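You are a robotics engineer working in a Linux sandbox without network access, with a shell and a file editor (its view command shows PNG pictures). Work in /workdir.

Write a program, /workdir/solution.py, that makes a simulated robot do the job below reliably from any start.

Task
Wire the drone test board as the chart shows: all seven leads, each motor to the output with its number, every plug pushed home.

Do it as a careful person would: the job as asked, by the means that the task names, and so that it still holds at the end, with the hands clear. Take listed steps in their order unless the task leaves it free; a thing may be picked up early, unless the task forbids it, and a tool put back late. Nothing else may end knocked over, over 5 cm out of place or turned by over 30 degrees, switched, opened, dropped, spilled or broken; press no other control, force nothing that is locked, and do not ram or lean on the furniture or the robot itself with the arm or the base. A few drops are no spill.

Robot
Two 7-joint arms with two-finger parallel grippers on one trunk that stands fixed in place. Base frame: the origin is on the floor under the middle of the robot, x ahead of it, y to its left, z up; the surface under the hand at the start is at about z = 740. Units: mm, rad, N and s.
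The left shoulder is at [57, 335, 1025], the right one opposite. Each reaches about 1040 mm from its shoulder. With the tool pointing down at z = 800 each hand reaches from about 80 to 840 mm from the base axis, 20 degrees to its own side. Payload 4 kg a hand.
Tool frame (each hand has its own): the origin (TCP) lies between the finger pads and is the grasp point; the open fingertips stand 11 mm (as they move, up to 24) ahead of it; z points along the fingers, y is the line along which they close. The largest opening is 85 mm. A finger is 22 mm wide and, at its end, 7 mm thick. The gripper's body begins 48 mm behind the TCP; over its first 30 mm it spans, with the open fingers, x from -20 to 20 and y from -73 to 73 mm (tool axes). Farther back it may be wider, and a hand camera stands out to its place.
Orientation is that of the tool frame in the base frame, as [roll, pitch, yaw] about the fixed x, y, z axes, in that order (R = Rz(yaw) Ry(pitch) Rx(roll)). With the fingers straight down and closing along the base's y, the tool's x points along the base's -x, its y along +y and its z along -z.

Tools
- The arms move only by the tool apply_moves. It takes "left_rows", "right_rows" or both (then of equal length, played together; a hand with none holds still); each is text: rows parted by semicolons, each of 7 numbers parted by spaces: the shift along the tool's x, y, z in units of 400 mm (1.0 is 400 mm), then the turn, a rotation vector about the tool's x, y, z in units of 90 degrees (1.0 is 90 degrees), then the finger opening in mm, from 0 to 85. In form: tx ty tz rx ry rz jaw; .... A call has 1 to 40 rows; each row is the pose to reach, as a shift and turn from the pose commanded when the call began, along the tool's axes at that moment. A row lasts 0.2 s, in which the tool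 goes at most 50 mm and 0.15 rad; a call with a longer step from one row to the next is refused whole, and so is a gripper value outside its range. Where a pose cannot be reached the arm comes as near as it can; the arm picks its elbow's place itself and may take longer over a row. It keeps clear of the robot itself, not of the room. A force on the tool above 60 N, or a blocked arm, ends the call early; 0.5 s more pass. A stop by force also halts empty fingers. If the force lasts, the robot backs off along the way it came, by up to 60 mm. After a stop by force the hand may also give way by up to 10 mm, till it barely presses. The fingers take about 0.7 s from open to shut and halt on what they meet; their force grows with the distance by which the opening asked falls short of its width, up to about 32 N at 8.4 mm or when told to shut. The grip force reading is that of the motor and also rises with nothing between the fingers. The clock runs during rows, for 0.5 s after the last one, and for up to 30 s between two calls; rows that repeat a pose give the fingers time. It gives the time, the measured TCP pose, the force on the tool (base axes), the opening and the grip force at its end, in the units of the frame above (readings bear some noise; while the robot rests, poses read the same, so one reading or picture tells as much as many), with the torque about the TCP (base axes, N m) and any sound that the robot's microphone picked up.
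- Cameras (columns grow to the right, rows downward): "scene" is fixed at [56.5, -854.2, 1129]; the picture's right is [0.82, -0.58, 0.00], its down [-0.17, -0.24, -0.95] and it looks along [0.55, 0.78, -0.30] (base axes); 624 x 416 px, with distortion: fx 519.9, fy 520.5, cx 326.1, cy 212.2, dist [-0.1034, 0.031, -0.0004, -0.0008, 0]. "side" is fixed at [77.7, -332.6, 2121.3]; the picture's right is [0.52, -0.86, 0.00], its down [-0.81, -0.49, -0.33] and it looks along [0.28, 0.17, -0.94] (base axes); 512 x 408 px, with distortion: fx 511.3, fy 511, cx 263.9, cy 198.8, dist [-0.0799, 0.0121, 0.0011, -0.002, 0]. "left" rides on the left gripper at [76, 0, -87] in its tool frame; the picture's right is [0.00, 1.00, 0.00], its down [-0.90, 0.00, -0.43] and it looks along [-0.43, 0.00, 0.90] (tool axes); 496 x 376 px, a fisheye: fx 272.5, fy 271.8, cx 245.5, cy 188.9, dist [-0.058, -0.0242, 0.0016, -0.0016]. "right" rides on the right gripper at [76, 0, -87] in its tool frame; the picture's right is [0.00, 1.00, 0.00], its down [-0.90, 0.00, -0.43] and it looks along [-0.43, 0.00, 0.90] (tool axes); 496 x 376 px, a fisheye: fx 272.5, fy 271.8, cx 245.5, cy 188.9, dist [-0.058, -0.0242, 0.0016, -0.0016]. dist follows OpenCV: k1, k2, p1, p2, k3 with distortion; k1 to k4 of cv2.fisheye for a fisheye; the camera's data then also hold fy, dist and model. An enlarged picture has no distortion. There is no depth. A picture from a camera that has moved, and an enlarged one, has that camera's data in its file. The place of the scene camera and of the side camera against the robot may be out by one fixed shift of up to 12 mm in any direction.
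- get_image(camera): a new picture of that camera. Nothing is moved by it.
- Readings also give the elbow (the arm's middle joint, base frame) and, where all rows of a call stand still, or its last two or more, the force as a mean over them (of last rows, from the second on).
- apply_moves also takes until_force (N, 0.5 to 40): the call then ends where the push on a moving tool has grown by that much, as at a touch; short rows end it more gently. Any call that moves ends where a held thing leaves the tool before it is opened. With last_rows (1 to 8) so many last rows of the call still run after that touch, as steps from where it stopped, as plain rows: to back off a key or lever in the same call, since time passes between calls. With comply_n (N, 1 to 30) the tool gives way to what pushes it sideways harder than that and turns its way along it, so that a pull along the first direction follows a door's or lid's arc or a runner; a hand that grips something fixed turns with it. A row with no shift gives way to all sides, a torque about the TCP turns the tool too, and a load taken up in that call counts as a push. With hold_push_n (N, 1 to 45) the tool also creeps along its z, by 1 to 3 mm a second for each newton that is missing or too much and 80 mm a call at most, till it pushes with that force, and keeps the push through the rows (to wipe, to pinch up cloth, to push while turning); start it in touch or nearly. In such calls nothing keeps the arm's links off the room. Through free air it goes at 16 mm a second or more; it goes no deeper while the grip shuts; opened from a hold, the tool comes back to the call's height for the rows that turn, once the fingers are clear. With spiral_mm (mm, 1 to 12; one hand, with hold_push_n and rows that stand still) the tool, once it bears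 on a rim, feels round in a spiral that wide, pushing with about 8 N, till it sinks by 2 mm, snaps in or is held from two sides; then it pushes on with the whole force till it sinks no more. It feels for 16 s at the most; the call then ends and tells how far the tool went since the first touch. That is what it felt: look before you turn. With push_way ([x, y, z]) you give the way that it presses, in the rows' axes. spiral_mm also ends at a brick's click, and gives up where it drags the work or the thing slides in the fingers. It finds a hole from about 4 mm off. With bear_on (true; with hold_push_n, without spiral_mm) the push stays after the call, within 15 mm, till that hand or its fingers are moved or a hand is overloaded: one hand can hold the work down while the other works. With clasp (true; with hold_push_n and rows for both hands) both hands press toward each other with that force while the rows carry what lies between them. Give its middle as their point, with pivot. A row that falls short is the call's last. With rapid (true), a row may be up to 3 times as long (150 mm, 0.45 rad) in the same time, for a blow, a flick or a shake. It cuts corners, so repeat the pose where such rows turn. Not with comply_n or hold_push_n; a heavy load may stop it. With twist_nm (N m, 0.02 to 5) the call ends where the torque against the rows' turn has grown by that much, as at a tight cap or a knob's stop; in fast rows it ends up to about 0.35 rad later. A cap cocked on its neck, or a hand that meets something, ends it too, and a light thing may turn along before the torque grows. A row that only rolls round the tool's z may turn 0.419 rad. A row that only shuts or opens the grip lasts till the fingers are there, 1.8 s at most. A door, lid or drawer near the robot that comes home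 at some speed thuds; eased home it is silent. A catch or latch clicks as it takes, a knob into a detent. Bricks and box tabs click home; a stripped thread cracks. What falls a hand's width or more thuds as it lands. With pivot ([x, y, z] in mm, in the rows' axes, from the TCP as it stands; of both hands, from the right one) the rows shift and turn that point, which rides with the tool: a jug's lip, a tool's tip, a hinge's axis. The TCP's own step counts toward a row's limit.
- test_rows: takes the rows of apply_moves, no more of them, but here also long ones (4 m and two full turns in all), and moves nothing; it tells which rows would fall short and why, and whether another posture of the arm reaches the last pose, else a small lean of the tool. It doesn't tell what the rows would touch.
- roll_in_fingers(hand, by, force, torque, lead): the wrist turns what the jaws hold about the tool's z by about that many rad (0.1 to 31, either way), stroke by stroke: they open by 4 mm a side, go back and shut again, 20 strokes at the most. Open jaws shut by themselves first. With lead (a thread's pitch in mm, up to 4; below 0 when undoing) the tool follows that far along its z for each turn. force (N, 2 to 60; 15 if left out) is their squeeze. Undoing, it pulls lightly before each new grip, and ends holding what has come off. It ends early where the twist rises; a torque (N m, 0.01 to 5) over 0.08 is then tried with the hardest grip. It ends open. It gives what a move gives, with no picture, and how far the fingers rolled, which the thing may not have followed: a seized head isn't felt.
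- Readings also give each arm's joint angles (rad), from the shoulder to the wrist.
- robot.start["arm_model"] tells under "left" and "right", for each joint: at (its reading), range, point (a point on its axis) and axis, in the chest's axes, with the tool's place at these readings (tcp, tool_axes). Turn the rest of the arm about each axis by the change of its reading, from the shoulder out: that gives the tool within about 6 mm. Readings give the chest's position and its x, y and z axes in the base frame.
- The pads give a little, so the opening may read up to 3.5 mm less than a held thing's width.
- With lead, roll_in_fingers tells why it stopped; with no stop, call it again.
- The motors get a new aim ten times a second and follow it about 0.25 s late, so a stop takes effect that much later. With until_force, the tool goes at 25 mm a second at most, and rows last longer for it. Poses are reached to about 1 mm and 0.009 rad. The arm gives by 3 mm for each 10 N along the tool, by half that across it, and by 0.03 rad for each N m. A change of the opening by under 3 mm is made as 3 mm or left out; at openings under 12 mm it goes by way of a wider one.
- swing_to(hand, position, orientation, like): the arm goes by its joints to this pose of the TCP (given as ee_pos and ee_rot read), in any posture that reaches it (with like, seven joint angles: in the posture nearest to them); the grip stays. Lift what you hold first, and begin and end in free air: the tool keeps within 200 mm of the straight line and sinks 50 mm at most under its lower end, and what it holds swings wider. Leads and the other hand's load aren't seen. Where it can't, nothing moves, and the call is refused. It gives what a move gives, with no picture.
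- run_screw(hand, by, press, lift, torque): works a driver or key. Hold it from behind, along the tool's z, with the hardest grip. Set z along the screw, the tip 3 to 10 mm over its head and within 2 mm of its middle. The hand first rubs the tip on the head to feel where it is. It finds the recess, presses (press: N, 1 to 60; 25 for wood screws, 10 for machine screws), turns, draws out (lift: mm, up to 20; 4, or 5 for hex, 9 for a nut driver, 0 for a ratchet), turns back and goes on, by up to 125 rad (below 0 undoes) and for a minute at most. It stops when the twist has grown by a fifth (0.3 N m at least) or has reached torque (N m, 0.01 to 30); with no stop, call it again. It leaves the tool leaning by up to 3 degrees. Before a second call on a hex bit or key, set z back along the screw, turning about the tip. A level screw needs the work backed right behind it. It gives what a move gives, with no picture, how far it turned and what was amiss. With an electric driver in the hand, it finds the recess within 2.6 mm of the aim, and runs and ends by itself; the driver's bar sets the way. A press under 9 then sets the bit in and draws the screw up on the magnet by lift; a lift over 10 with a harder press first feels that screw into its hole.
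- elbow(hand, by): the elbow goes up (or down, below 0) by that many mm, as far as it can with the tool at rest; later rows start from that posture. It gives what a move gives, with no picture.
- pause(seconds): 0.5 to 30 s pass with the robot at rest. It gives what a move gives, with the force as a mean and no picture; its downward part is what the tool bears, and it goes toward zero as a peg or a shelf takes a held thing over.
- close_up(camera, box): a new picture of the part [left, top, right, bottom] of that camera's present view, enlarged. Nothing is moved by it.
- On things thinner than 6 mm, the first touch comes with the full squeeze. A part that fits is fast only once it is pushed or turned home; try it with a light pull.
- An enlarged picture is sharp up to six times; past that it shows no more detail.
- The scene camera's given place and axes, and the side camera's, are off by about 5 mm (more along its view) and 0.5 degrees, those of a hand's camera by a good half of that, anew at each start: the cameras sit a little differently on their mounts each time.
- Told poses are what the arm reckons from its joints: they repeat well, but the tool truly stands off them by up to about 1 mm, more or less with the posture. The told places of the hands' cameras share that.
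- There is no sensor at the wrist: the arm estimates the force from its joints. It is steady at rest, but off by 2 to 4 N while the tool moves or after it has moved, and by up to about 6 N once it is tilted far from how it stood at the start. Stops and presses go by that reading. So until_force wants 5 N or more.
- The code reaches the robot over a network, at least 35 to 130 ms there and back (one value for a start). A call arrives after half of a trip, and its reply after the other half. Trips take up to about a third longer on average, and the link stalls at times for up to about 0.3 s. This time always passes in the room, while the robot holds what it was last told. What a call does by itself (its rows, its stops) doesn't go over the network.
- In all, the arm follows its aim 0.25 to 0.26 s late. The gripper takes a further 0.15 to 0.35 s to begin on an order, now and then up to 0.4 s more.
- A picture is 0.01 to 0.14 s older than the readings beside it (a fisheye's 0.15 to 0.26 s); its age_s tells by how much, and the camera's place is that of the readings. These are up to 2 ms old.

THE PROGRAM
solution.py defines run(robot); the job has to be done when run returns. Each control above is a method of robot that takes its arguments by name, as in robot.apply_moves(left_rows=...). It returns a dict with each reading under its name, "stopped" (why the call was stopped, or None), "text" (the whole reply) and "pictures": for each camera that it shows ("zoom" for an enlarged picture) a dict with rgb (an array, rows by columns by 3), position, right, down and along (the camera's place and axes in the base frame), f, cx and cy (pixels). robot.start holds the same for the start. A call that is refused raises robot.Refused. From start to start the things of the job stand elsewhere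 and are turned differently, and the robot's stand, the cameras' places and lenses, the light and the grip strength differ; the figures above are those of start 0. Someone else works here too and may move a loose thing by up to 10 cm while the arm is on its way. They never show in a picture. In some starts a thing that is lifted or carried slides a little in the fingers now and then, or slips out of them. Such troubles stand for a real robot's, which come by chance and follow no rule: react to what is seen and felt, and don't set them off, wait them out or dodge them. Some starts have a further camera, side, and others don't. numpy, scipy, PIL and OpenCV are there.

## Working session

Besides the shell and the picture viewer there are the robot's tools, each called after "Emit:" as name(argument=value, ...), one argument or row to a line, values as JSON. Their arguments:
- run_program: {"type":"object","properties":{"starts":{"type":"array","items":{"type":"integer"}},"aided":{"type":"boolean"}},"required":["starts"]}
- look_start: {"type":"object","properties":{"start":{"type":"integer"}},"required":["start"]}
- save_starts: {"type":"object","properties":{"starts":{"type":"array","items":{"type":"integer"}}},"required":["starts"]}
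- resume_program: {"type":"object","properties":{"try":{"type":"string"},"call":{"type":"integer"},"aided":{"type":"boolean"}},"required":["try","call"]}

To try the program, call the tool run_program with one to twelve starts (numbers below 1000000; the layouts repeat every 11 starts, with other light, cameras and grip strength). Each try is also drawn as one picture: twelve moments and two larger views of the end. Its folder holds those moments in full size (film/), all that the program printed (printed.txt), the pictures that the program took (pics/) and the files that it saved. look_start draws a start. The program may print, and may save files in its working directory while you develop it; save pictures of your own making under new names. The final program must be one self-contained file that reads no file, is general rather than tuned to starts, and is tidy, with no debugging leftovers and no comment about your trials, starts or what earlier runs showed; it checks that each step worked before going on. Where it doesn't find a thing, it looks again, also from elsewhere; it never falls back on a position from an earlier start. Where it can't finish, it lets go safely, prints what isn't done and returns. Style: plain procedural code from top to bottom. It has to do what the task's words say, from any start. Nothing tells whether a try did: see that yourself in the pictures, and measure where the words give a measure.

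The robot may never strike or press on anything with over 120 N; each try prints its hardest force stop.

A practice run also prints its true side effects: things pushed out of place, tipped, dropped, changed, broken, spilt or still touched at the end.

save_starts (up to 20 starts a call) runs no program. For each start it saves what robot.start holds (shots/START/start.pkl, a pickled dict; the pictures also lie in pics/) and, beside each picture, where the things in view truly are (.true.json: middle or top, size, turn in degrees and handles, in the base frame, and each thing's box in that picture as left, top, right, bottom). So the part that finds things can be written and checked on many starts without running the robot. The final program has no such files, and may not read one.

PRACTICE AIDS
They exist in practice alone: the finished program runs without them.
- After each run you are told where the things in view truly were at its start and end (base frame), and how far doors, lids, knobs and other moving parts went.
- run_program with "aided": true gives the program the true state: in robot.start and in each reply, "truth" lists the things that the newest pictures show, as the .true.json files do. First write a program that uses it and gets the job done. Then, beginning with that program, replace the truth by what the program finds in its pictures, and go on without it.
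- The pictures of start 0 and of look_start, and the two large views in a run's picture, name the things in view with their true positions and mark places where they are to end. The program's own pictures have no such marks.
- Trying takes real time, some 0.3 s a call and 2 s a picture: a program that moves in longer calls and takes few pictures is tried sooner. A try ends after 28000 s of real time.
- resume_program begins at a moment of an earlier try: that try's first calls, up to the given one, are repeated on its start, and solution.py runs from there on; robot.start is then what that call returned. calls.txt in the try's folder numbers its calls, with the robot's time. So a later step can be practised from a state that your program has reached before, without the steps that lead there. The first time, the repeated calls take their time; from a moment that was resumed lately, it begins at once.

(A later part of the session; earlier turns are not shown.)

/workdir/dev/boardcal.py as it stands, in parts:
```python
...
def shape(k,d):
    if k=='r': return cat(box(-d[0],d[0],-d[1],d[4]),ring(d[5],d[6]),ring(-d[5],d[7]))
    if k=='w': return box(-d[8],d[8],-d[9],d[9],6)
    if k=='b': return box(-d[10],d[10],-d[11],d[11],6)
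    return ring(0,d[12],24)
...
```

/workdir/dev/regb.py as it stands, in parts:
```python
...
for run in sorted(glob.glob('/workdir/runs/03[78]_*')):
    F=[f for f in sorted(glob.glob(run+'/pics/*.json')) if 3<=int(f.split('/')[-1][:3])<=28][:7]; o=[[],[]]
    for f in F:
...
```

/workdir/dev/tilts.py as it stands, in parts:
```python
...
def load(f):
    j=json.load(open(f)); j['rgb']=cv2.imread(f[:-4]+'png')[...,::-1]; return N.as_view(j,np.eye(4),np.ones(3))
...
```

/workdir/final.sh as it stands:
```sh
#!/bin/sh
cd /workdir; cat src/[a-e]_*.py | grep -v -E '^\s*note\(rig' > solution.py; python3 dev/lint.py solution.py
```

View /workdir/v/a.png

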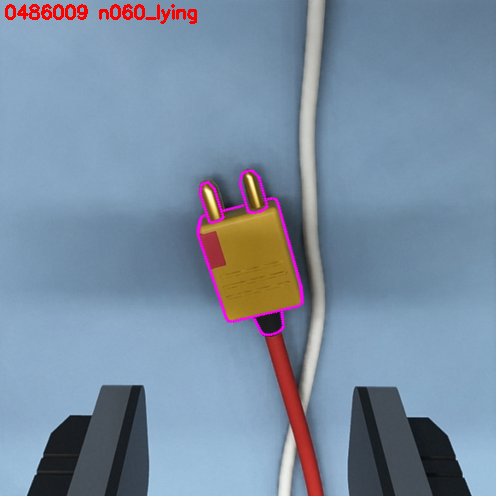

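```bash
cd /workdir; ./final.sh; cp solution.py dev/clean_049.py; rm -rf dev/src_049; cp -r src dev/src_049; diff dev/clean_045.py solution.py; wc -l solution.py
```

```text
unused top: ['run']
rig fields ['board', 'gains', 'grip', 'held', 'jaw', 'kind', 'lead', 'lens', 'missed', 'mount', 'offset', 'reading', 'redone', 'robot', 'seat', 'seated', 'socket', 'sounds', 'stuck', 'table', 'visited']
lines 1496 over 120: []
1151c1151
<     and eases off. Tells whether it snapped, and the gap left."""
---
>     and eases off till no force is left. Tells whether it snapped, and the gap left."""
1171c1171
<         if push[2] > 9 and tip()[2] > socket[2, 3] - 3.2 and not felt:
---
>         if push[2] > 9 and socket[2, 3] - tip()[2] < min(0.5 + push[2] / 6, 3.2) and not felt:
1176c1176,1181
<     go(tool(rig, hand))
---
>     aim = go(tool(rig, hand))
>     for _ in range(3):
>         push = force(rig, hand) - idle
>         if np.linalg.norm(push) < 5:
>             break
>         aim = go(shifted(aim, 0.5 * push))
1496 solution.py
```

Emit:
run_program(
  starts=[7000,7001,7002,7003,7004,7005,7006,7007,7008,7009,7010,7011],
)

```text
start 7000: the program ran to its end; ended at 1037 s after 631 calls; force stops 0; side effects: none; picture: runs/049_start7000/film.png
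truly, at the start (base frame, mm): red power lead middle [548.0, 176.0, 743.0]; yellow power plug middle [404.0, 186.0, 745.0], turned -94.0 degrees; yellow power plug middle [691.0, 166.0, 745.0], turned -94.0 degrees; red power lead middle [646.0, -308.0, 743.0]; yellow power plug middle [507.0, -269.0, 745.0], turned -106.0 degrees; yellow power plug middle [785.0, -347.0, 745.0], turned -106.0 degrees; red power lead middle [567.0, 238.0, 743.0]; yellow power plug middle [423.0, 230.0, 745.0], turned -87.0 degrees; yellow power plug middle [711.0, 245.0, 745.0], turned -87.0 degrees; red power lead middle [554.0, -345.0, 743.0]; yellow power plug middle [410.0, -345.0, 745.0], turned -90.0 degrees; yellow power plug middle [698.0, -345.0, 745.0], turned -90.0 degrees; black barrel lead middle [567.0, 288.0, 743.0]; black barrel plug middle [423.0, 286.0, 745.0], turned -89.0 degrees; black barrel plug middle [711.0, 291.0, 745.0], turned -89.0 degrees; blue network lead middle [674.0, -434.0, 744.0]
truly, at the end (base frame, mm): red power lead middle [583.0, -141.0, 855.0]; yellow power plug middle [615.0, -106.0, 789.0], turned 90.0 degrees; yellow power plug middle [551.0, -178.0, 789.0], turned 90.0 degrees; red power lead middle [579.0, 42.0, 864.0]; yellow power plug middle [615.0, 6.0, 789.0], turned 90.0 degrees; yellow power plug middle [551.0, 78.0, 789.0], turned 90.0 degrees; red power lead middle [669.0, -144.0, 865.0]; yellow power plug middle [659.0, -106.0, 789.0], turned 90.0 degrees; yellow power plug middle [659.0, -178.0, 789.0], turned 90.0 degrees; red power lead middle [661.0, 49.0, 867.0]; yellow power plug middle [659.0, 6.0, 789.0], turned 90.0 degrees; yellow power plug middle [659.0, 78.0, 789.0], turned 90.0 degrees; black barrel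 lead middle [603.0, -52.0, 866.0]; black barrel plug middle [553.0, -50.0, 789.0], turned 90.0 degrees; black barrel plug middle [637.0, -50.0, 789.0], turned 90.0 degrees; blue network lead middle [582.0, 35.0, 865.0]
All seven leads are plugged in.

start 7001: the program ran to its end; ended at 1102 s after 658 calls; force stops 0; side effects: none; picture: runs/049_start7001/film.png
truly, at the start (base frame, mm): red power lead middle [575.0, 179.0, 743.0]; yellow power plug middle [431.0, 173.0, 745.0], turned -88.0 degrees; yellow power plug middle [719.0, 185.0, 745.0], turned -88.0 degrees; red power lead middle [630.0, -283.0, 743.0]; yellow power plug middle [488.0, -307.0, 745.0], turned -80.0 degrees; yellow power plug middle [772.0, -259.0, 745.0], turned -80.0 degrees; red power lead middle [647.0, 275.0, 743.0]; yellow power plug middle [503.0, 269.0, 745.0], turned -88.0 degrees; yellow power plug middle [791.0, 281.0, 745.0], turned -88.0 degrees; red power lead middle [678.0, -371.0, 743.0]; yellow power plug middle [534.0, -376.0, 745.0], turned -88.0 degrees; yellow power plug middle [822.0, -367.0, 745.0], turned -88.0 degrees; black barrel lead middle [552.0, 289.0, 743.0]; black barrel plug middle [409.0, 280.0, 745.0], turned -86.0 degrees; black barrel plug middle [695.0, 298.0, 745.0], turned -86.0 degrees; blue network lead middle [690.0, -422.0, 744.0]
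truly, at the end (base frame, mm): red power lead middle [675.0, 48.0, 863.0]; yellow power plug middle [659.0, 78.0, 789.0], turned 90.0 degrees; yellow power plug middle [659.0, 6.0, 789.0], turned 90.0 degrees; red power lead middle [564.0, 43.0, 848.0]; yellow power plug middle [615.0, 6.0, 789.0], turned 90.0 degrees; yellow power plug middle [551.0, 78.0, 789.0], turned 90.0 degrees; red power lead middle [590.0, -138.0, 857.0]; yellow power plug middle [615.0, -106.0, 789.0], turned 90.0 degrees; yellow power plug middle [551.0, -178.0, 789.0], turned 90.0 degrees; red power lead middle [689.0, -151.0, 849.0]; yellow power plug middle [659.0, -178.0, 789.0], turned 90.0 degrees; yellow power plug middle [659.0, -106.0, 789.0], turned 90.0 degrees; black barrel lead middle [603.0, -52.0, 866.0]; black barrel plug middle [553.0, -50.0, 789.0], turned 90.0 degrees; black barrel plug middle [637.0, -50.0, 789.0], turned 90.0 degrees; blue network lead middle [581.0, 34.0, 865.0]
OUT 1 to MOTOR 1: stopped in row 12 (right hand): the held thing left the tool
All seven leads are plugged in.

start 7002: the program ran to its end; ended at 1034 s after 629 calls; force stops 0; side effects: none; picture: runs/049_start7002/film.png
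truly, at the start (base frame, mm): red power lead middle [645.0, 238.0, 743.0]; yellow power plug middle [505.0, 204.0, 745.0], turned -73.0 degrees; yellow power plug middle [787.0, 257.0, 745.0], turned -86.0 degrees; red power lead middle [557.0, -303.0, 743.0]; yellow power plug middle [413.0, -304.0, 745.0], turned -90.0 degrees; yellow power plug middle [701.0, -302.0, 745.0], turned -90.0 degrees; red power lead middle [576.0, 240.0, 746.0]; yellow power plug middle [433.0, 253.0, 745.0], turned -90.0 degrees; yellow power plug middle [715.0, 205.0, 746.0], turned -109.0 degrees; red power lead middle [675.0, -353.0, 743.0]; yellow power plug middle [532.0, -340.0, 745.0], turned -95.0 degrees; yellow power plug middle [818.0, -367.0, 745.0], turned -95.0 degrees; black barrel lead middle [656.0, 306.0, 743.0]; black barrel plug middle [516.0, 273.0, 745.0], turned -77.0 degrees; black barrel plug middle [796.0, 338.0, 745.0], turned -77.0 degrees; blue network lead middle [680.0, -419.0, 744.0]
truly, at the end (base frame, mm): red power lead middle [583.0, -141.0, 855.0]; yellow power plug middle [615.0, -106.0, 789.0], turned 90.0 degrees; yellow power plug middle [550.0, -178.0, 789.0], turned 90.0 degrees; red power lead middle [663.0, 48.0, 867.0]; yellow power plug middle [659.0, 6.0, 789.0], turned 90.0 degrees; yellow power plug middle [659.0, 78.0, 789.0], turned 90.0 degrees; red power lead middle [671.0, -140.0, 864.0]; yellow power plug middle [659.0, -106.0, 789.0], turned 90.0 degrees; yellow power plug middle [659.0, -178.0, 789.0], turned 90.0 degrees; red power lead middle [559.0, 39.0, 845.0]; yellow power plug middle [615.0, 6.0, 789.0], turned 90.0 degrees; yellow power plug middle [551.0, 78.0, 789.0], turned 90.0 degrees; black barrel lead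 middle [603.0, -53.0, 866.0]; black barrel plug middle [553.0, -50.0, 789.0], turned 90.0 degrees; black barrel plug middle [637.0, -50.0, 789.0], turned 90.0 degrees; blue network lead middle [582.0, 34.0, 865.0]
All seven leads are plugged in.

start 7003: the program ran to its end; ended at 1113 s after 704 calls; force stops 0; side effects: none; picture: runs/049_start7003/film.png
truly, at the start (base frame, mm): red power lead middle [632.0, 177.0, 743.0]; yellow power plug middle [488.0, 174.0, 745.0], turned -84.0 degrees; yellow power plug middle [775.0, 163.0, 745.0], turned -98.0 degrees; red power lead middle [659.0, -321.0, 743.0]; yellow power plug middle [521.0, -281.0, 745.0], turned -103.0 degrees; yellow power plug middle [798.0, -360.0, 745.0], turned -102.0 degrees; red power lead middle [597.0, 213.0, 743.0]; yellow power plug middle [453.0, 215.0, 745.0], turned -91.0 degrees; yellow power plug middle [741.0, 210.0, 745.0], turned -91.0 degrees; red power lead middle [646.0, -339.0, 746.0]; yellow power plug middle [510.0, -383.0, 745.0], turned -78.0 degrees; yellow power plug middle [770.0, -268.0, 746.0], turned -53.0 degrees; black barrel lead middle [666.0, 318.0, 743.0]; black barrel plug middle [526.0, 287.0, 745.0], turned -75.0 degrees; black barrel plug middle [807.0, 348.0, 745.0], turned -78.0 degrees; blue network lead middle [629.0, -439.0, 744.0]
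truly, at the end (base frame, mm): red power lead middle [602.0, 55.0, 811.0]; yellow power plug middle [551.0, 78.0, 789.0], turned 90.0 degrees; yellow power plug middle [615.0, 6.0, 789.0], turned 90.0 degrees; red power lead middle [588.0, -137.0, 865.0]; yellow power plug middle [551.0, -178.0, 789.0], turned 90.0 degrees; yellow power plug middle [615.0, -106.0, 789.0], turned 90.0 degrees; red power lead middle [686.0, 44.0, 855.0]; yellow power plug middle [659.0, 78.0, 789.0], turned 90.0 degrees; yellow power plug middle [659.0, 6.0, 789.0], turned 90.0 degrees; red power lead middle [667.0, -140.0, 867.0]; yellow power plug middle [659.0, -178.0, 789.0], turned 90.0 degrees; yellow power plug middle [659.0, -106.0, 789.0], turned 90.0 degrees; black barrel lead middle [604.0, -53.0, 867.0]; black barrel plug middle [553.0, -50.0, 789.0], turned 89.0 degrees; black barrel plug middle [637.0, -50.0, 789.0], turned 90.0 degrees; blue network lead middle [582.0, 35.0, 865.0]
OUT 3 to MOTOR 3: stopped in row 5 (right hand): the held thing left the tool
OUT 3 to MOTOR 3: stopped in row 23 (right hand): the held thing left the tool
OUT 2 to MOTOR 2: stopped in row 12 (left hand): the held thing left the tool
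All seven leads are plugged in.

start 7004: the program ran to its end; ended at 1022 s after 630 calls; force stops 0; side effects: none; picture: runs/049_start7004/film.png
truly, at the start (base frame, mm): red power lead middle [668.0, 195.0, 745.0]; yellow power plug middle [525.0, 203.0, 746.0], turned -99.0 degrees; yellow power plug middle [812.0, 198.0, 745.0], turned -89.0 degrees; red power lead middle [593.0, -276.0, 744.0]; yellow power plug middle [451.0, -254.0, 745.0], turned -99.0 degrees; yellow power plug middle [736.0, -294.0, 748.0], turned -97.0 degrees; red power lead middle [593.0, 201.0, 743.0]; yellow power plug middle [457.0, 156.0, 745.0], turned -78.0 degrees; yellow power plug middle [727.0, 255.0, 745.0], turned -70.0 degrees; red power lead middle [671.0, -299.0, 743.0]; yellow power plug middle [528.0, -290.0, 745.0], turned -88.0 degrees; yellow power plug middle [812.0, -329.0, 745.0], turned -105.0 degrees; black barrel lead middle [650.0, 347.0, 743.0]; black barrel plug middle [511.0, 383.0, 745.0], turned -106.0 degrees; black barrel plug middle [788.0, 305.0, 745.0], turned -111.0 degrees; blue network lead middle [636.0, -388.0, 744.0]
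truly, at the end (base frame, mm): red power lead middle [593.0, -144.0, 858.0]; yellow power plug middle [615.0, -106.0, 789.0], turned 90.0 degrees; yellow power plug middle [551.0, -178.0, 789.0], turned 90.0 degrees; red power lead middle [563.0, 39.0, 845.0]; yellow power plug middle [615.0, 6.0, 789.0], turned 90.0 degrees; yellow power plug middle [551.0, 78.0, 789.0], turned 90.0 degrees; red power lead middle [674.0, 45.0, 864.0]; yellow power plug middle [659.0, 78.0, 789.0], turned 90.0 degrees; yellow power plug middle [659.0, 6.0, 789.0], turned 90.0 degrees; red power lead middle [667.0, -142.0, 867.0]; yellow power plug middle [659.0, -178.0, 789.0], turned 90.0 degrees; yellow power plug middle [659.0, -106.0, 789.0], turned 90.0 degrees; black barrel lead middle [604.0, -53.0, 866.0]; black barrel plug middle [553.0, -50.0, 789.0], turned 90.0 degrees; black barrel plug middle [637.0, -50.0, 789.0], turned 90.0 degrees; blue network lead middle [582.0, 35.0, 865.0]
All seven leads are plugged in.

start 7005: the program ran to its end; ended at 1106 s after 658 calls; force stops 0; side effects: none; picture: runs/049_start7005/film.png
truly, at the start (base frame, mm): red power lead middle [564.0, 193.0, 743.0]; yellow power plug middle [420.0, 203.0, 745.0], turned -94.0 degrees; yellow power plug middle [708.0, 184.0, 745.0], turned -94.0 degrees; red power lead middle [644.0, -325.0, 743.0]; yellow power plug middle [500.0, -309.0, 745.0], turned -96.0 degrees; yellow power plug middle [787.0, -342.0, 745.0], turned -96.0 degrees; red power lead middle [634.0, 213.0, 743.0]; yellow power plug middle [490.0, 218.0, 745.0], turned -92.0 degrees; yellow power plug middle [777.0, 208.0, 745.0], turned -92.0 degrees; red power lead middle [581.0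, -350.0, 743.0]; yellow power plug middle [437.0, -348.0, 745.0], turned -91.0 degrees; yellow power plug middle [725.0, -352.0, 745.0], turned -91.0 degrees; black barrel lead middle [697.0, 292.0, 743.0]; black barrel plug middle [553.0, 293.0, 745.0], turned -90.0 degrees; black barrel plug middle [840.0, 291.0, 745.0], turned -90.0 degrees; blue network lead middle [647.0, -425.0, 744.0]
truly, at the end (base frame, mm): red power lead middle [690.0, -139.0, 850.0]; yellow power plug middle [659.0, -106.0, 789.0], turned 90.0 degrees; yellow power plug middle [659.0, -178.0, 789.0], turned 90.0 degrees; red power lead middle [577.0, 43.0, 864.0]; yellow power plug middle [615.0, 6.0, 789.0], turned 90.0 degrees; yellow power plug middle [551.0, 78.0, 789.0], turned 90.0 degrees; red power lead middle [672.0, 44.0, 865.0]; yellow power plug middle [659.0, 78.0, 789.0], turned 90.0 degrees; yellow power plug middle [659.0, 6.0, 789.0], turned 90.0 degrees; red power lead middle [589.0, -139.0, 865.0]; yellow power plug middle [551.0, -178.0, 789.0], turned 90.0 degrees; yellow power plug middle [615.0, -106.0, 789.0], turned 90.0 degrees; black barrel lead middle [603.0, -52.0, 866.0]; black barrel plug middle [553.0, -50.0, 789.0], turned 90.0 degrees; black barrel plug middle [637.0, -50.0, 789.0], turned 91.0 degrees; blue network lead middle [583.0, 33.0, 865.0]
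OUT 1 to MOTOR 1: stopped in row 5 (left hand): the held thing left the tool
All seven leads are plugged in.

start 7006: the program ran to its end; ended at 1064 s after 656 calls; force stops 0; side effects: none; picture: runs/049_start7006/film.png
truly, at the start (base frame, mm): red power lead middle [558.0, 186.0, 743.0]; yellow power plug middle [415.0, 165.0, 745.0], turned -82.0 degrees; yellow power plug middle [700.0, 207.0, 745.0], turned -82.0 degrees; red power lead middle [571.0, -273.0, 743.0]; yellow power plug middle [428.0, -263.0, 745.0], turned -94.0 degrees; yellow power plug middle [715.0, -283.0, 745.0], turned -94.0 degrees; red power lead middle [625.0, 241.0, 743.0]; yellow power plug middle [481.0, 246.0, 745.0], turned -92.0 degrees; yellow power plug middle [769.0, 235.0, 745.0], turned -92.0 degrees; red power lead middle [631.0, -328.0, 745.0]; yellow power plug middle [493.0, -371.0, 745.0], turned -71.0 degrees; yellow power plug middle [770.0, -293.0, 745.0], turned -78.0 degrees; black barrel lead middle [582.0, 291.0, 743.0]; black barrel plug middle [438.0, 289.0, 745.0], turned -89.0 degrees; black barrel plug middle [725.0, 294.0, 745.0], turned -89.0 degrees; blue network lead middle [629.0, -333.0, 744.0]
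truly, at the end (base frame, mm): red power lead middle [675.0, 48.0, 864.0]; yellow power plug middle [659.0, 78.0, 789.0], turned 90.0 degrees; yellow power plug middle [659.0, 6.0, 789.0], turned 90.0 degrees; red power lead middle [566.0, 42.0, 850.0]; yellow power plug middle [615.0, 6.0, 789.0], turned 90.0 degrees; yellow power plug middle [551.0, 78.0, 789.0], turned 90.0 degrees; red power lead middle [669.0, -143.0, 866.0]; yellow power plug middle [659.0, -106.0, 789.0], turned 90.0 degrees; yellow power plug middle [659.0, -178.0, 789.0], turned 90.0 degrees; red power lead middle [588.0, -138.0, 865.0]; yellow power plug middle [551.0, -178.0, 789.0], turned 90.0 degrees; yellow power plug middle [615.0, -106.0, 789.0], turned 90.0 degrees; black barrel lead middle [605.0, -52.0, 866.0]; black barrel plug middle [553.0, -50.0, 789.0], turned 91.0 degrees; black barrel plug middle [637.0, -50.0, 789.0], turned 90.0 degrees; blue network lead middle [582.0, 34.0, 865.0]
OUT 2 to MOTOR 2: stopped in row 5 (left hand): the held thing left the tool
All seven leads are plugged in.

start 7007: the program ran to its end; ended at 1017 s after 626 calls; force stops 0; side effects: none; picture: runs/049_start7007/film.png
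truly, at the start (base frame, mm): red power lead middle [605.0, 208.0, 745.0]; yellow power plug middle [461.0, 210.0, 745.0], turned -92.0 degrees; yellow power plug middle [749.0, 209.0, 746.0], turned -89.0 degrees; red power lead middle [558.0, -275.0, 743.0]; yellow power plug middle [414.0, -281.0, 745.0], turned -88.0 degrees; yellow power plug middle [701.0, -270.0, 745.0], turned -88.0 degrees; red power lead middle [666.0, 208.0, 743.0]; yellow power plug middle [533.0, 262.0, 745.0], turned -111.0 degrees; yellow power plug middle [799.0, 153.0, 745.0], turned -112.0 degrees; red power lead middle [583.0, -324.0, 743.0]; yellow power plug middle [439.0, -327.0, 745.0], turned -89.0 degrees; yellow power plug middle [727.0, -322.0, 745.0], turned -89.0 degrees; black barrel lead middle [611.0, 283.0, 743.0]; black barrel plug middle [468.0, 290.0, 745.0], turned -93.0 degrees; black barrel plug middle [755.0, 277.0, 745.0], turned -93.0 degrees; blue network lead middle [624.0, -417.0, 744.0]
truly, at the end (base frame, mm): red power lead middle [672.0, -139.0, 864.0]; yellow power plug middle [659.0, -106.0, 789.0], turned 90.0 degrees; yellow power plug middle [659.0, -178.0, 789.0], turned 90.0 degrees; red power lead middle [662.0, 49.0, 866.0]; yellow power plug middle [659.0, 6.0, 789.0], turned 90.0 degrees; yellow power plug middle [659.0, 78.0, 789.0], turned 90.0 degrees; red power lead middle [591.0, 40.0, 865.0]; yellow power plug middle [551.0, 78.0, 789.0], turned 90.0 degrees; yellow power plug middle [615.0, 6.0, 789.0], turned 90.0 degrees; red power lead middle [588.0, -140.0, 865.0]; yellow power plug middle [551.0, -178.0, 789.0], turned 90.0 degrees; yellow power plug middle [615.0, -106.0, 789.0], turned 90.0 degrees; black barrel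 lead middle [603.0, -53.0, 866.0]; black barrel plug middle [553.0, -50.0, 789.0], turned 89.0 degrees; black barrel plug middle [637.0, -50.0, 789.0], turned 90.0 degrees; blue network lead middle [580.0, 36.0, 865.0]
All seven leads are plugged in.

start 7008: the program ran to its end; ended at 995 s after 630 calls; force stops 0; side effects: none; picture: runs/049_start7008/film.png
truly, at the start (base frame, mm): red power lead middle [601.0, 167.0, 743.0]; yellow power plug middle [457.0, 182.0, 745.0], turned -96.0 degrees; yellow power plug middle [744.0, 153.0, 745.0], turned -96.0 degrees; red power lead middle [692.0, -321.0, 746.0]; yellow power plug middle [549.0, -303.0, 746.0], turned -98.0 degrees; yellow power plug middle [835.0, -332.0, 745.0], turned -92.0 degrees; red power lead middle [602.0, 245.0, 743.0]; yellow power plug middle [458.0, 252.0, 745.0], turned -93.0 degrees; yellow power plug middle [746.0, 238.0, 745.0], turned -93.0 degrees; red power lead middle [658.0, -321.0, 743.0]; yellow power plug middle [521.0, -364.0, 745.0], turned -78.0 degrees; yellow power plug middle [791.0, -265.0, 745.0], turned -67.0 degrees; black barrel lead middle [679.0, 307.0, 743.0]; black barrel plug middle [535.0, 317.0, 745.0], turned -94.0 degrees; black barrel plug middle [822.0, 298.0, 745.0], turned -94.0 degrees; blue network lead middle [587.0, -395.0, 744.0]
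truly, at the end (base frame, mm): red power lead middle [593.0, 39.0, 864.0]; yellow power plug middle [551.0, 78.0, 789.0], turned 90.0 degrees; yellow power plug middle [615.0, 6.0, 789.0], turned 90.0 degrees; red power lead middle [588.0, -138.0, 865.0]; yellow power plug middle [551.0, -178.0, 789.0], turned 90.0 degrees; yellow power plug middle [615.0, -106.0, 789.0], turned 90.0 degrees; red power lead middle [674.0, 44.0, 865.0]; yellow power plug middle [659.0, 78.0, 789.0], turned 90.0 degrees; yellow power plug middle [659.0, 6.0, 789.0], turned 90.0 degrees; red power lead middle [670.0, -145.0, 866.0]; yellow power plug middle [659.0, -178.0, 789.0], turned 90.0 degrees; yellow power plug middle [659.0, -106.0, 789.0], turned 90.0 degrees; black barrel lead middle [604.0, -54.0, 866.0]; black barrel plug middle [553.0, -50.0, 789.0], turned 90.0 degrees; black barrel plug middle [637.0, -50.0, 789.0], turned 90.0 degrees; blue network lead middle [580.0, 38.0, 865.0]
All seven leads are plugged in.

start 7009: the program ran to its end; ended at 1228 s after 736 calls; force stops 0; side effects: none; picture: runs/049_start7009/film.png
truly, at the start (base frame, mm): red power lead middle [577.0, 186.0, 743.0]; yellow power plug middle [434.0, 168.0, 745.0], turned -83.0 degrees; yellow power plug middle [720.0, 204.0, 745.0], turned -83.0 degrees; red power lead middle [665.0, -270.0, 743.0]; yellow power plug middle [521.0, -272.0, 745.0], turned -89.0 degrees; yellow power plug middle [809.0, -269.0, 745.0], turned -89.0 degrees; red power lead middle [682.0, 261.0, 743.0]; yellow power plug middle [538.0, 253.0, 745.0], turned -87.0 degrees; yellow power plug middle [826.0, 268.0, 745.0], turned -87.0 degrees; red power lead middle [697.0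, -349.0, 743.0]; yellow power plug middle [554.0, -368.0, 745.0], turned -83.0 degrees; yellow power plug middle [840.0, -331.0, 745.0], turned -83.0 degrees; black barrel lead middle [573.0, 342.0, 743.0]; black barrel plug middle [439.0, 392.0, 745.0], turned -108.0 degrees; black barrel plug middle [708.0, 293.0, 745.0], turned -107.0 degrees; blue network lead middle [594.0, -316.0, 744.0]
truly, at the end (base frame, mm): red power lead middle [594.0, 50.0, 862.0]; yellow power plug middle [551.0, 78.0, 789.0], turned 90.0 degrees; yellow power plug middle [615.0, 6.0, 789.0], turned 90.0 degrees; red power lead middle [667.0, 44.0, 867.0]; yellow power plug middle [659.0, 6.0, 789.0], turned 90.0 degrees; yellow power plug middle [659.0, 78.0, 789.0], turned 90.0 degrees; red power lead middle [670.0, -142.0, 865.0]; yellow power plug middle [659.0, -106.0, 789.0], turned 90.0 degrees; yellow power plug middle [659.0, -178.0, 789.0], turned 90.0 degrees; red power lead middle [588.0, -137.0, 865.0]; yellow power plug middle [551.0, -178.0, 789.0], turned 90.0 degrees; yellow power plug middle [615.0, -106.0, 789.0], turned 90.0 degrees; black barrel lead middle [623.0, -28.0, 833.0]; black barrel plug middle [553.0, -50.0, 789.0], turned 90.0 degrees; black barrel plug middle [637.0, -50.0, 789.0], turned 90.0 degrees; blue network lead middle [594.0, 36.0, 861.0]
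OUT 3 to MOTOR 3: stopped in row 11 (right hand): the held thing left the tool
hub 12 V to computer 12 V: stopped in row 13 (left hand): the held thing left the tool
USB to CAMERA: stopped in row 23 (right hand): the held thing left the tool
LAN to SCANNER: stopped in row 6 (right hand): the held thing left the tool
All seven leads are plugged in.

start 7010: the program ran to its end; ended at 1160 s after 707 calls; force stops 0; side effects: none; picture: runs/049_start7010/film.png
truly, at the start (base frame, mm): red power lead middle [655.0, 216.0, 743.0]; yellow power plug middle [516.0, 180.0, 745.0], turned -75.0 degrees; yellow power plug middle [795.0, 253.0, 745.0], turned -75.0 degrees; red power lead middle [578.0, -279.0, 743.0]; yellow power plug middle [435.0, -296.0, 745.0], turned -83.0 degrees; yellow power plug middle [721.0, -262.0, 745.0], turned -83.0 degrees; red power lead middle [666.0, 286.0, 744.0]; yellow power plug middle [526.0, 252.0, 746.0], turned -74.0 degrees; yellow power plug middle [807.0, 315.0, 745.0], turned -78.0 degrees; red power lead middle [548.0, -342.0, 743.0]; yellow power plug middle [404.0, -356.0, 745.0], turned -84.0 degrees; yellow power plug middle [691.0, -329.0, 745.0], turned -84.0 degrees; black barrel lead middle [569.0, 219.0, 743.0]; black barrel plug middle [425.0, 220.0, 745.0], turned -91.0 degrees; black barrel plug middle [712.0, 214.0, 746.0], turned -95.0 degrees; blue network lead middle [680.0, -397.0, 744.0]
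truly, at the end (base frame, mm): red power lead middle [675.0, -139.0, 864.0]; yellow power plug middle [659.0, -106.0, 789.0], turned 90.0 degrees; yellow power plug middle [660.0, -178.0, 789.0], turned 90.0 degrees; red power lead middle [558.0, 40.0, 846.0]; yellow power plug middle [615.0, 7.0, 791.0], turned 90.0 degrees; yellow power plug middle [551.0, 78.0, 789.0], turned 90.0 degrees; red power lead middle [596.0, -138.0, 850.0]; yellow power plug middle [615.0, -106.0, 789.0], turned 90.0 degrees; yellow power plug middle [551.0, -178.0, 789.0], turned 90.0 degrees; red power lead middle [682.0, 45.0, 859.0]; yellow power plug middle [659.0, 6.0, 789.0], turned 90.0 degrees; yellow power plug middle [659.0, 78.0, 789.0], turned 90.0 degrees; black barrel lead middle [612.0, -24.0, 806.0]; black barrel plug middle [553.0, -50.0, 790.0], turned 91.0 degrees; black barrel plug middle [637.0, -50.0, 789.0], turned 91.0 degrees; blue network lead middle [581.0, 33.0, 865.0]
OUT 3 to MOTOR 3: stopped in row 6 (left hand): the held thing left the tool
OUT 3 to MOTOR 3: stopped in row 8 (right hand): the held thing left the tool
hub 12 V to computer 12 V: stopped in row 1 (right hand): the held thing left the tool
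All seven leads are plugged in.

start 7011: the program ran to its end; ended at 1029 s after 627 calls; force stops 0; side effects: none; picture: runs/049_start7011/film.png
truly, at the start (base frame, mm): red power lead middle [548.0, 176.0, 743.0]; yellow power plug middle [404.0, 186.0, 745.0], turned -94.0 degrees; yellow power plug middle [691.0, 166.0, 745.0], turned -94.0 degrees; red power lead middle [646.0, -308.0, 743.0]; yellow power plug middle [507.0, -269.0, 745.0], turned -106.0 degrees; yellow power plug middle [784.0, -347.0, 745.0], turned -106.0 degrees; red power lead middle [567.0, 237.0, 743.0]; yellow power plug middle [423.0, 230.0, 745.0], turned -87.0 degrees; yellow power plug middle [711.0, 244.0, 745.0], turned -87.0 degrees; red power lead middle [554.0, -345.0, 743.0]; yellow power plug middle [410.0, -345.0, 745.0], turned -90.0 degrees; yellow power plug middle [698.0, -345.0, 745.0], turned -90.0 degrees; black barrel lead middle [567.0, 288.0, 743.0]; black barrel plug middle [423.0, 285.0, 745.0], turned -89.0 degrees; black barrel plug middle [711.0, 290.0, 745.0], turned -89.0 degrees; blue network lead middle [674.0, -434.0, 744.0]
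truly, at the end (base frame, mm): red power lead middle [592.0, 40.0, 864.0]; yellow power plug middle [551.0, 78.0, 789.0], turned 90.0 degrees; yellow power plug middle [615.0, 6.0, 789.0], turned 90.0 degrees; red power lead middle [588.0, -141.0, 866.0]; yellow power plug middle [551.0, -178.0, 789.0], turned 90.0 degrees; yellow power plug middle [615.0, -106.0, 789.0], turned 90.0 degrees; red power lead middle [672.0, 44.0, 865.0]; yellow power plug middle [659.0, 78.0, 789.0], turned 90.0 degrees; yellow power plug middle [659.0, 6.0, 789.0], turned 90.0 degrees; red power lead middle [666.0, -141.0, 867.0]; yellow power plug middle [659.0, -178.0, 789.0], turned 90.0 degrees; yellow power plug middle [659.0, -106.0, 789.0], turned 90.0 degrees; black barrel lead middle [603.0, -52.0, 866.0]; black barrel plug middle [553.0, -50.0, 789.0], turned 90.0 degrees; black barrel plug middle [637.0, -50.0, 789.0], turned 90.0 degrees; blue network lead middle [579.0, 38.0, 865.0]
All seven leads are plugged in.
```

```bash
cd /workdir; cat dev/seat.py; python3 dev/seat.py 049_7010:615,6,789 049_7010:553,-50,789; cp v/a.png v/s.png; python3 dev/ends.py runs/049_start*; ls runs/049_start7010; ls runs/049_start7010/pics | wc -l
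```

```text
import sys,glob,json,cv2,numpy as np
rows=[]
for a in sys.argv[1:]:
    run,p=a.split(':'); p=np.array(list(map(float,p.split(',')))); d='runs/'+run.replace('_','_start')
    F=sorted(glob.glob(d+'/pics/*_zoom.json'),key=lambda f:int(f.split('/')[-1].split('_')[0]))[-48:]; row=[]
    for f in F:
        j=json.load(open(f)); v=p-j['position']; c=np.array([v@j['right'],v@j['down'],v@j['along']]); u=c[:2]/c[2]*j['f']+[j['cx'],j['cy']]
        im=cv2.imread(f[:-4]+'png'); h,w=im.shape[:2]
        if np.hypot(u[0]-w/2,u[1]-h/2)<0.15*w:
            r=int(28*j['f']/c[2]); x,y=np.round(u).astype(int); im=cv2.copyMakeBorder(im,r,r,r,r,0)[y:y+2*r,x:x+2*r]
            im=cv2.resize(im,(220,220),interpolation=cv2.INTER_CUBIC); cv2.putText(im,run+' '+f.split('/')[-1][:3],(2,12),0,0.45,(0,255,255),1); row.append(im)
    row=(row+[np.zeros((220,220,3),np.uint8)]*3)[:3]; rows.append(np.hstack(row))
if len(rows)%2: rows.append(0*rows[0])
cv2.imwrite('v/a.png',np.vstack([np.hstack(rows[i:i+2]) for i in range(0,len(rows),2)]))
calls.txt
film
film.png
pics
printed.txt
solution.py
472
```

View /workdir/v/s.png

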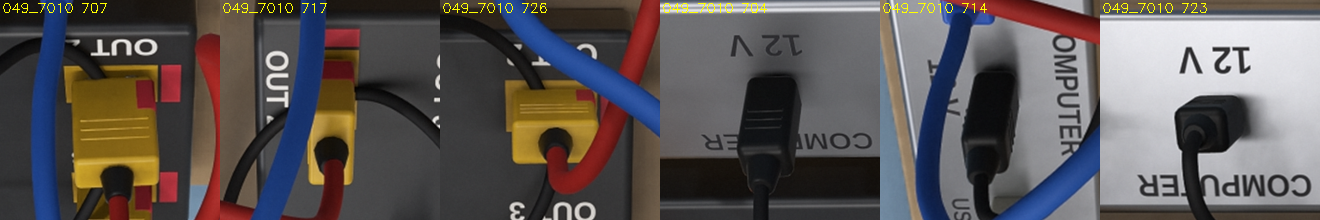

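View /workdir/v/a.png

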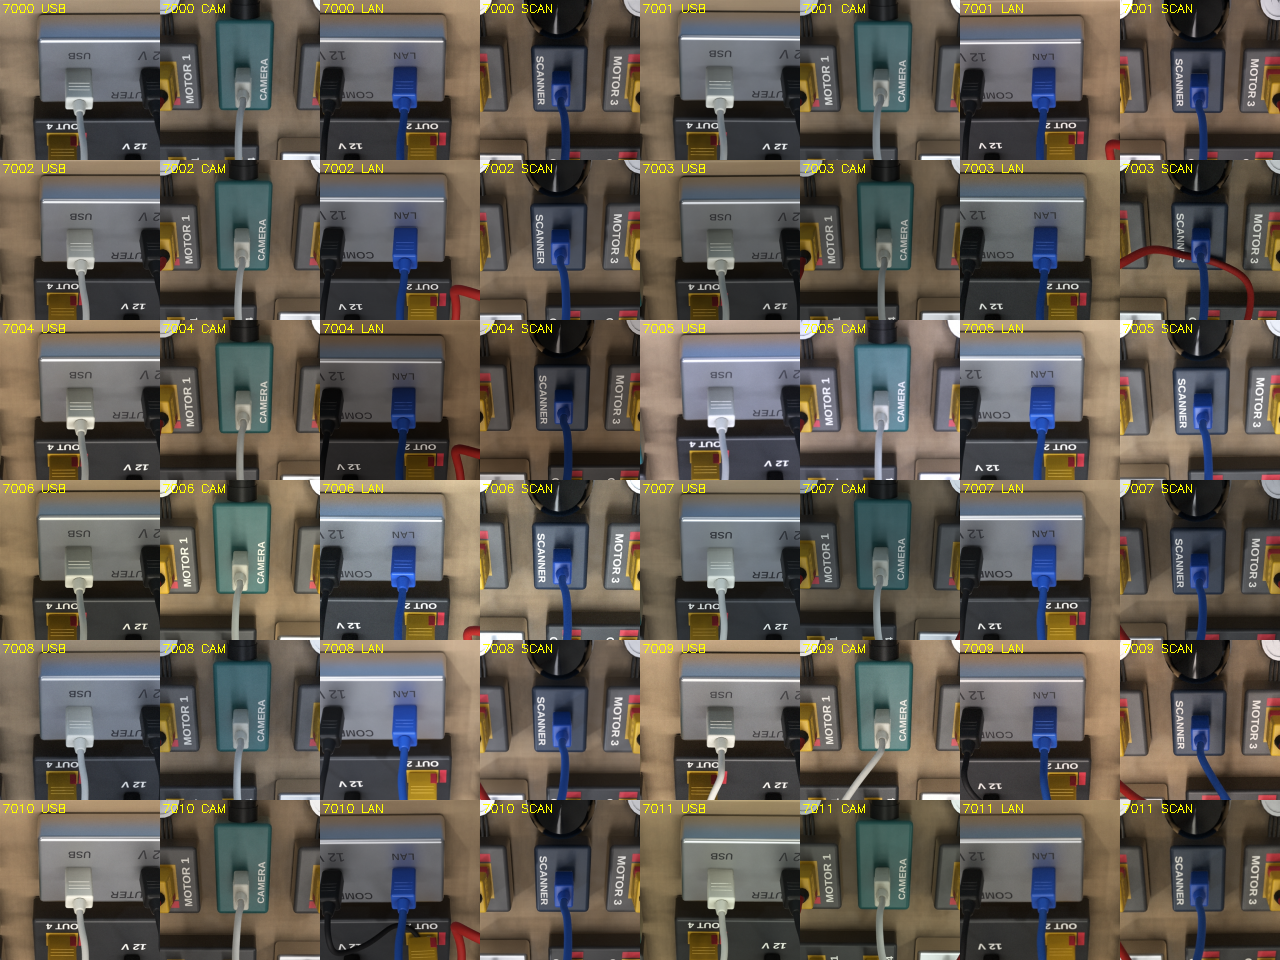

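```bash
cd /workdir; cat src/c_board.py; grep -n "PLUGS = " -A 22 src/b_plug.py; python3 - <<'E'
import glob,json,cv2,numpy as np
d='runs/049_start7010'; p=np.array([615,6,790.])
F=sorted(glob.glob(d+'/pics/*.json'),key=lambda f:int(f.split('/')[-1].split('_')[0])); T=[]
for f in F:
    j=json.load(open(f))
    if 'zoom' not in f: continue
    v=p-j['position']; c=np.array([v@j['right'],v@j['down'],v@j['along']]); u=c[:2]/c[2]*j['f']+[j['cx'],j['cy']]
    im=cv2.imread(f[:-4]+'png'); h,w=im.shape[:2]
    if c[2]>0 and c[2]<220 and np.hypot(u[0]-w/2,u[1]-h/2)<0.6*w:
        im=cv2.resize(im,(400,400)); cv2.putText(im,f.split('/')[-1][:3],(2,22),0,0.8,(0,255,255),2); T.append(im)
print(len(T)); T=T[:9]+[0*T[0]]*(-len(T[:9])%3)
cv2.imwrite('v/a.png',np.vstack([np.hstack(T[i:i+3]) for i in range(0,len(T),3)]))
E
```

```text
# ---------------------------------------------------------------- the board
# The board's frame lies in the middle of the plane of its sockets, x away from the robot.

SOCKETS = {
    "MOTOR 1": ("red", 54, -128), "OUT 1": ("red", 54, -56), "OUT 3": ("red", 54, 56), "MOTOR 3": ("red", 54, 128),
    "OUT 4": ("red", 10, -56), "OUT 2": ("red", 10, 56), "MOTOR 4": ("red", -54, -128), "MOTOR 2": ("red", -54, 128),
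    "hub 12 V": ("black", 32, 0), "computer 12 V": ("black", -52, 0),
    "USB": ("white", -52, -46), "CAMERA": ("white across", 2, -128),
    "LAN": ("blue", -52, 46), "SCANNER": ("blue across", 2, 128),
}
# The chart's connections, those far from the robot first so that no plug stands in a later one's way, and
# of each the inner end first. The camera and the scanner lie behind a motor's lead and are reached from the side.
CHART = [("OUT 1", "MOTOR 1"), ("OUT 3", "MOTOR 3"), ("hub 12 V", "computer 12 V"),
         ("OUT 4", "MOTOR 4"), ("OUT 2", "MOTOR 2"), ("USB", "CAMERA"), ("LAN", "SCANNER")]
SOCKET_HEIGHT = 36.0
BOARD_HALF = np.array([88.0, 205.0])


def socket_pose(board, name):
    """The pose of a plug that is home in this socket."""
    kind, x, y = SOCKETS[name]
    return board @ frame([x, y, 0], turn(Z, -90 * np.sign(y) * is_across(kind)) @ DOWN)


def rectangle(half_x, low_y, high_y):
    corners = np.array([(-half_x, low_y, 0), (half_x, low_y, 0), (half_x, high_y, 0), (-half_x, high_y, 0)])
    sides = np.roll(corners, -1, axis=0) - corners
    return [(c + share * s, unit(s)) for c, s in zip(corners, sides) for share in np.linspace(0.15, 0.85, 7)]


def circle(y, radius):
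    return [(np.array([radius * np.cos(a), y + radius * np.sin(a), 0]), np.array([-np.sin(a), np.cos(a), 0]))
            for a in np.arange(16) * np.pi / 8]


def socket_outlines(names):
    """Points and tangents, in the board's frame, of the outlines that these sockets show."""
    shapes = {"red": rectangle(7.1, -12.1, 18.1) + circle(5.5, 2.95) + circle(-5.5, 2.23), "black": circle(0, 3.12) * 2,
              "white": rectangle(2.78, -6.57, 6.57), "blue": rectangle(4.45, -6.45, 6.45)}
    pairs = [(point + [x, y, 0], way)
             for kind, x, y in map(SOCKETS.get, names) for point, way in shapes[kind.split()[0]]]
    return np.array([p for p, _ in pairs]), np.array([w for _, w in pairs])


def search_board(view, level):
    """The board's rough pose, from the pattern of its eight yellow and red sockets, or None."""
    xs, ys = np.arange(330, 900, 1.0), np.arange(-450, 450, 1.0)
    pixels = project(view, np.dstack([*np.meshgrid(xs, ys, indexing="ij"), np.full((len(xs), len(ys)), level)]))
    maps = colour_maps(sample(view["rgb"], pixels), table_tints(view["rgb"]))
    marks = np.float32(np.maximum(maps["yellow"], maps["red"]) * in_picture(view, pixels))
    marks = cv2.morphologyEx(marks, cv2.MORPH_CLOSE, np.ones((8, 8)))
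    blobs = np.clip(cv2.blur(marks, (31, 15)) - cv2.blur(marks, (45, 29)), 0, 1)
    pattern = np.array([(x, y + 3, 0) for kind, x, y in SOCKETS.values() if kind == "red"], float)
    best = (0.25, None)
    for degrees in np.arange(-25, 25.1, 1):
        cells = np.round(pattern @ turn(Z, degrees).T).astype(int)
        votes = np.mean([np.roll(blobs, -cell[:2], axis=(0, 1)) for cell in cells], axis=0)
        i, j = np.unravel_index(votes.argmax(), votes.shape)
        if votes[i, j] > best[0]:
            best = (votes[i, j], frame([xs[i], ys[j], level], turn(Z, degrees)))
    return best[1]


def board_in_view(view, board, names, spread, reaches):
    """Lays socket outlines onto a view's edges: the board's pose as that view tells it, and the share that fits."""
    points, tangents = socket_outlines(names)
    centre = frame(points.mean(axis=0))
    scale = view["focal"][0] / np.linalg.norm(carry(board, points[0]) - view["pose"][:3, 3])

    def pose_of(six):
        return board @ centre @ nudge(six) @ inverse(centre)

    def gaps(six):
        return np.sum((project(view, carry(pose_of(six), points)) - found) * normals, axis=1) / scale

    six, warm = np.zeros(6), dict(view, rgb=np.repeat(view["rgb"][..., :1] - view["rgb"][..., 2:], 3, axis=2))
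    for reach in reaches:
        pose = pose_of(six)
        found, normals, weights = edge_marks(view if reach < 2 else warm, carry(pose, points),
                                             tangents @ pose[:3, :3].T, max(1.5, reach * scale))
        six = fit_to_edges(gaps, weights, six, spread, reach / 3)
    return pose_of(six), float(np.mean((abs(gaps(six)) < max(0.25, 0.7 / scale)) * np.minimum(2 * weights, 1)))


def solve_mounts(sights, board):
    """The board's pose and each hand camera's true seat, from (hand, told camera pose, board as seen) triples."""
    def misfit(values):
        guess = board @ nudge(np.r_[values[:3], 0, 0, values[3]])
        gaps = [values[4:] / np.tile([2.5] * 3 + [0.3] * 3, 2)]
        for hand, told, seen in sights:
            seat = nudge(values[4:10] if hand == "left" else values[10:])
            gap = inverse(guess) @ told @ seat @ inverse(told) @ seen
            gaps.append(np.r_[gap[:3, 3] / 0.5, np.degrees(rotvec(gap[:3, :3])) / 0.15])
        return np.concatenate(gaps)

    values = least_squares(misfit, np.zeros(16), loss="soft_l1", f_scale=2).x
    return board @ nudge(np.r_[values[:3], 0, 0, values[3]]), {"left": nudge(values[4:10]), "right": nudge(values[10:])}
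7:PLUGS = {
8-    "red": {"body": (11.0, 21.0, 28.0), "round": 1.5, "nose": 9.7, "cable": 4.6, "colours": ("yellow", "red")},
9-    "black": {"body": (11.0, 13.0, 28.0), "round": 2.5, "nose": 9.5, "cable": 3.6, "colours": ("black", "black")},
10-    "white": {"body": (10.0, 17.0, 28.0), "round": 1.5, "nose": 9.0, "cable": 4.0, "colours": ("white", "white")},
11-    "blue": {"body": (11.9, 14.85, 25.9), "round": 1.5, "nose": 13.5, "cable": 4.6, "colours": ("blue", "blue")},
12-}
13-PLUGS["white across"] = dict(PLUGS["white"], body=(17.0, 10.0, 28.0))
14-PLUGS["blue across"] = dict(PLUGS["blue"], body=(14.85, 11.9, 25.9))
15-
16-
17-def is_across(kind):
18-    return kind.endswith("across")
19-
20-
21-def rod(y, *rings):
22-    """Corner points of a round part, from (z, radius) pairs."""
23-    a = np.arange(20) * np.pi / 10
24-    return np.vstack([np.c_[r * np.cos(a), y + r * np.sin(a), z + 0 * a] for z, r in rings])
25-
26-
27-def block(*rings):
28-    """Corner points of an angular part, from (z, thickness, width) triples."""
29-    return np.array([(i * t / 2, j * w / 2, z) for z, t, w in rings for i in (-1, 1) for j in (-1, 1)])
6
```

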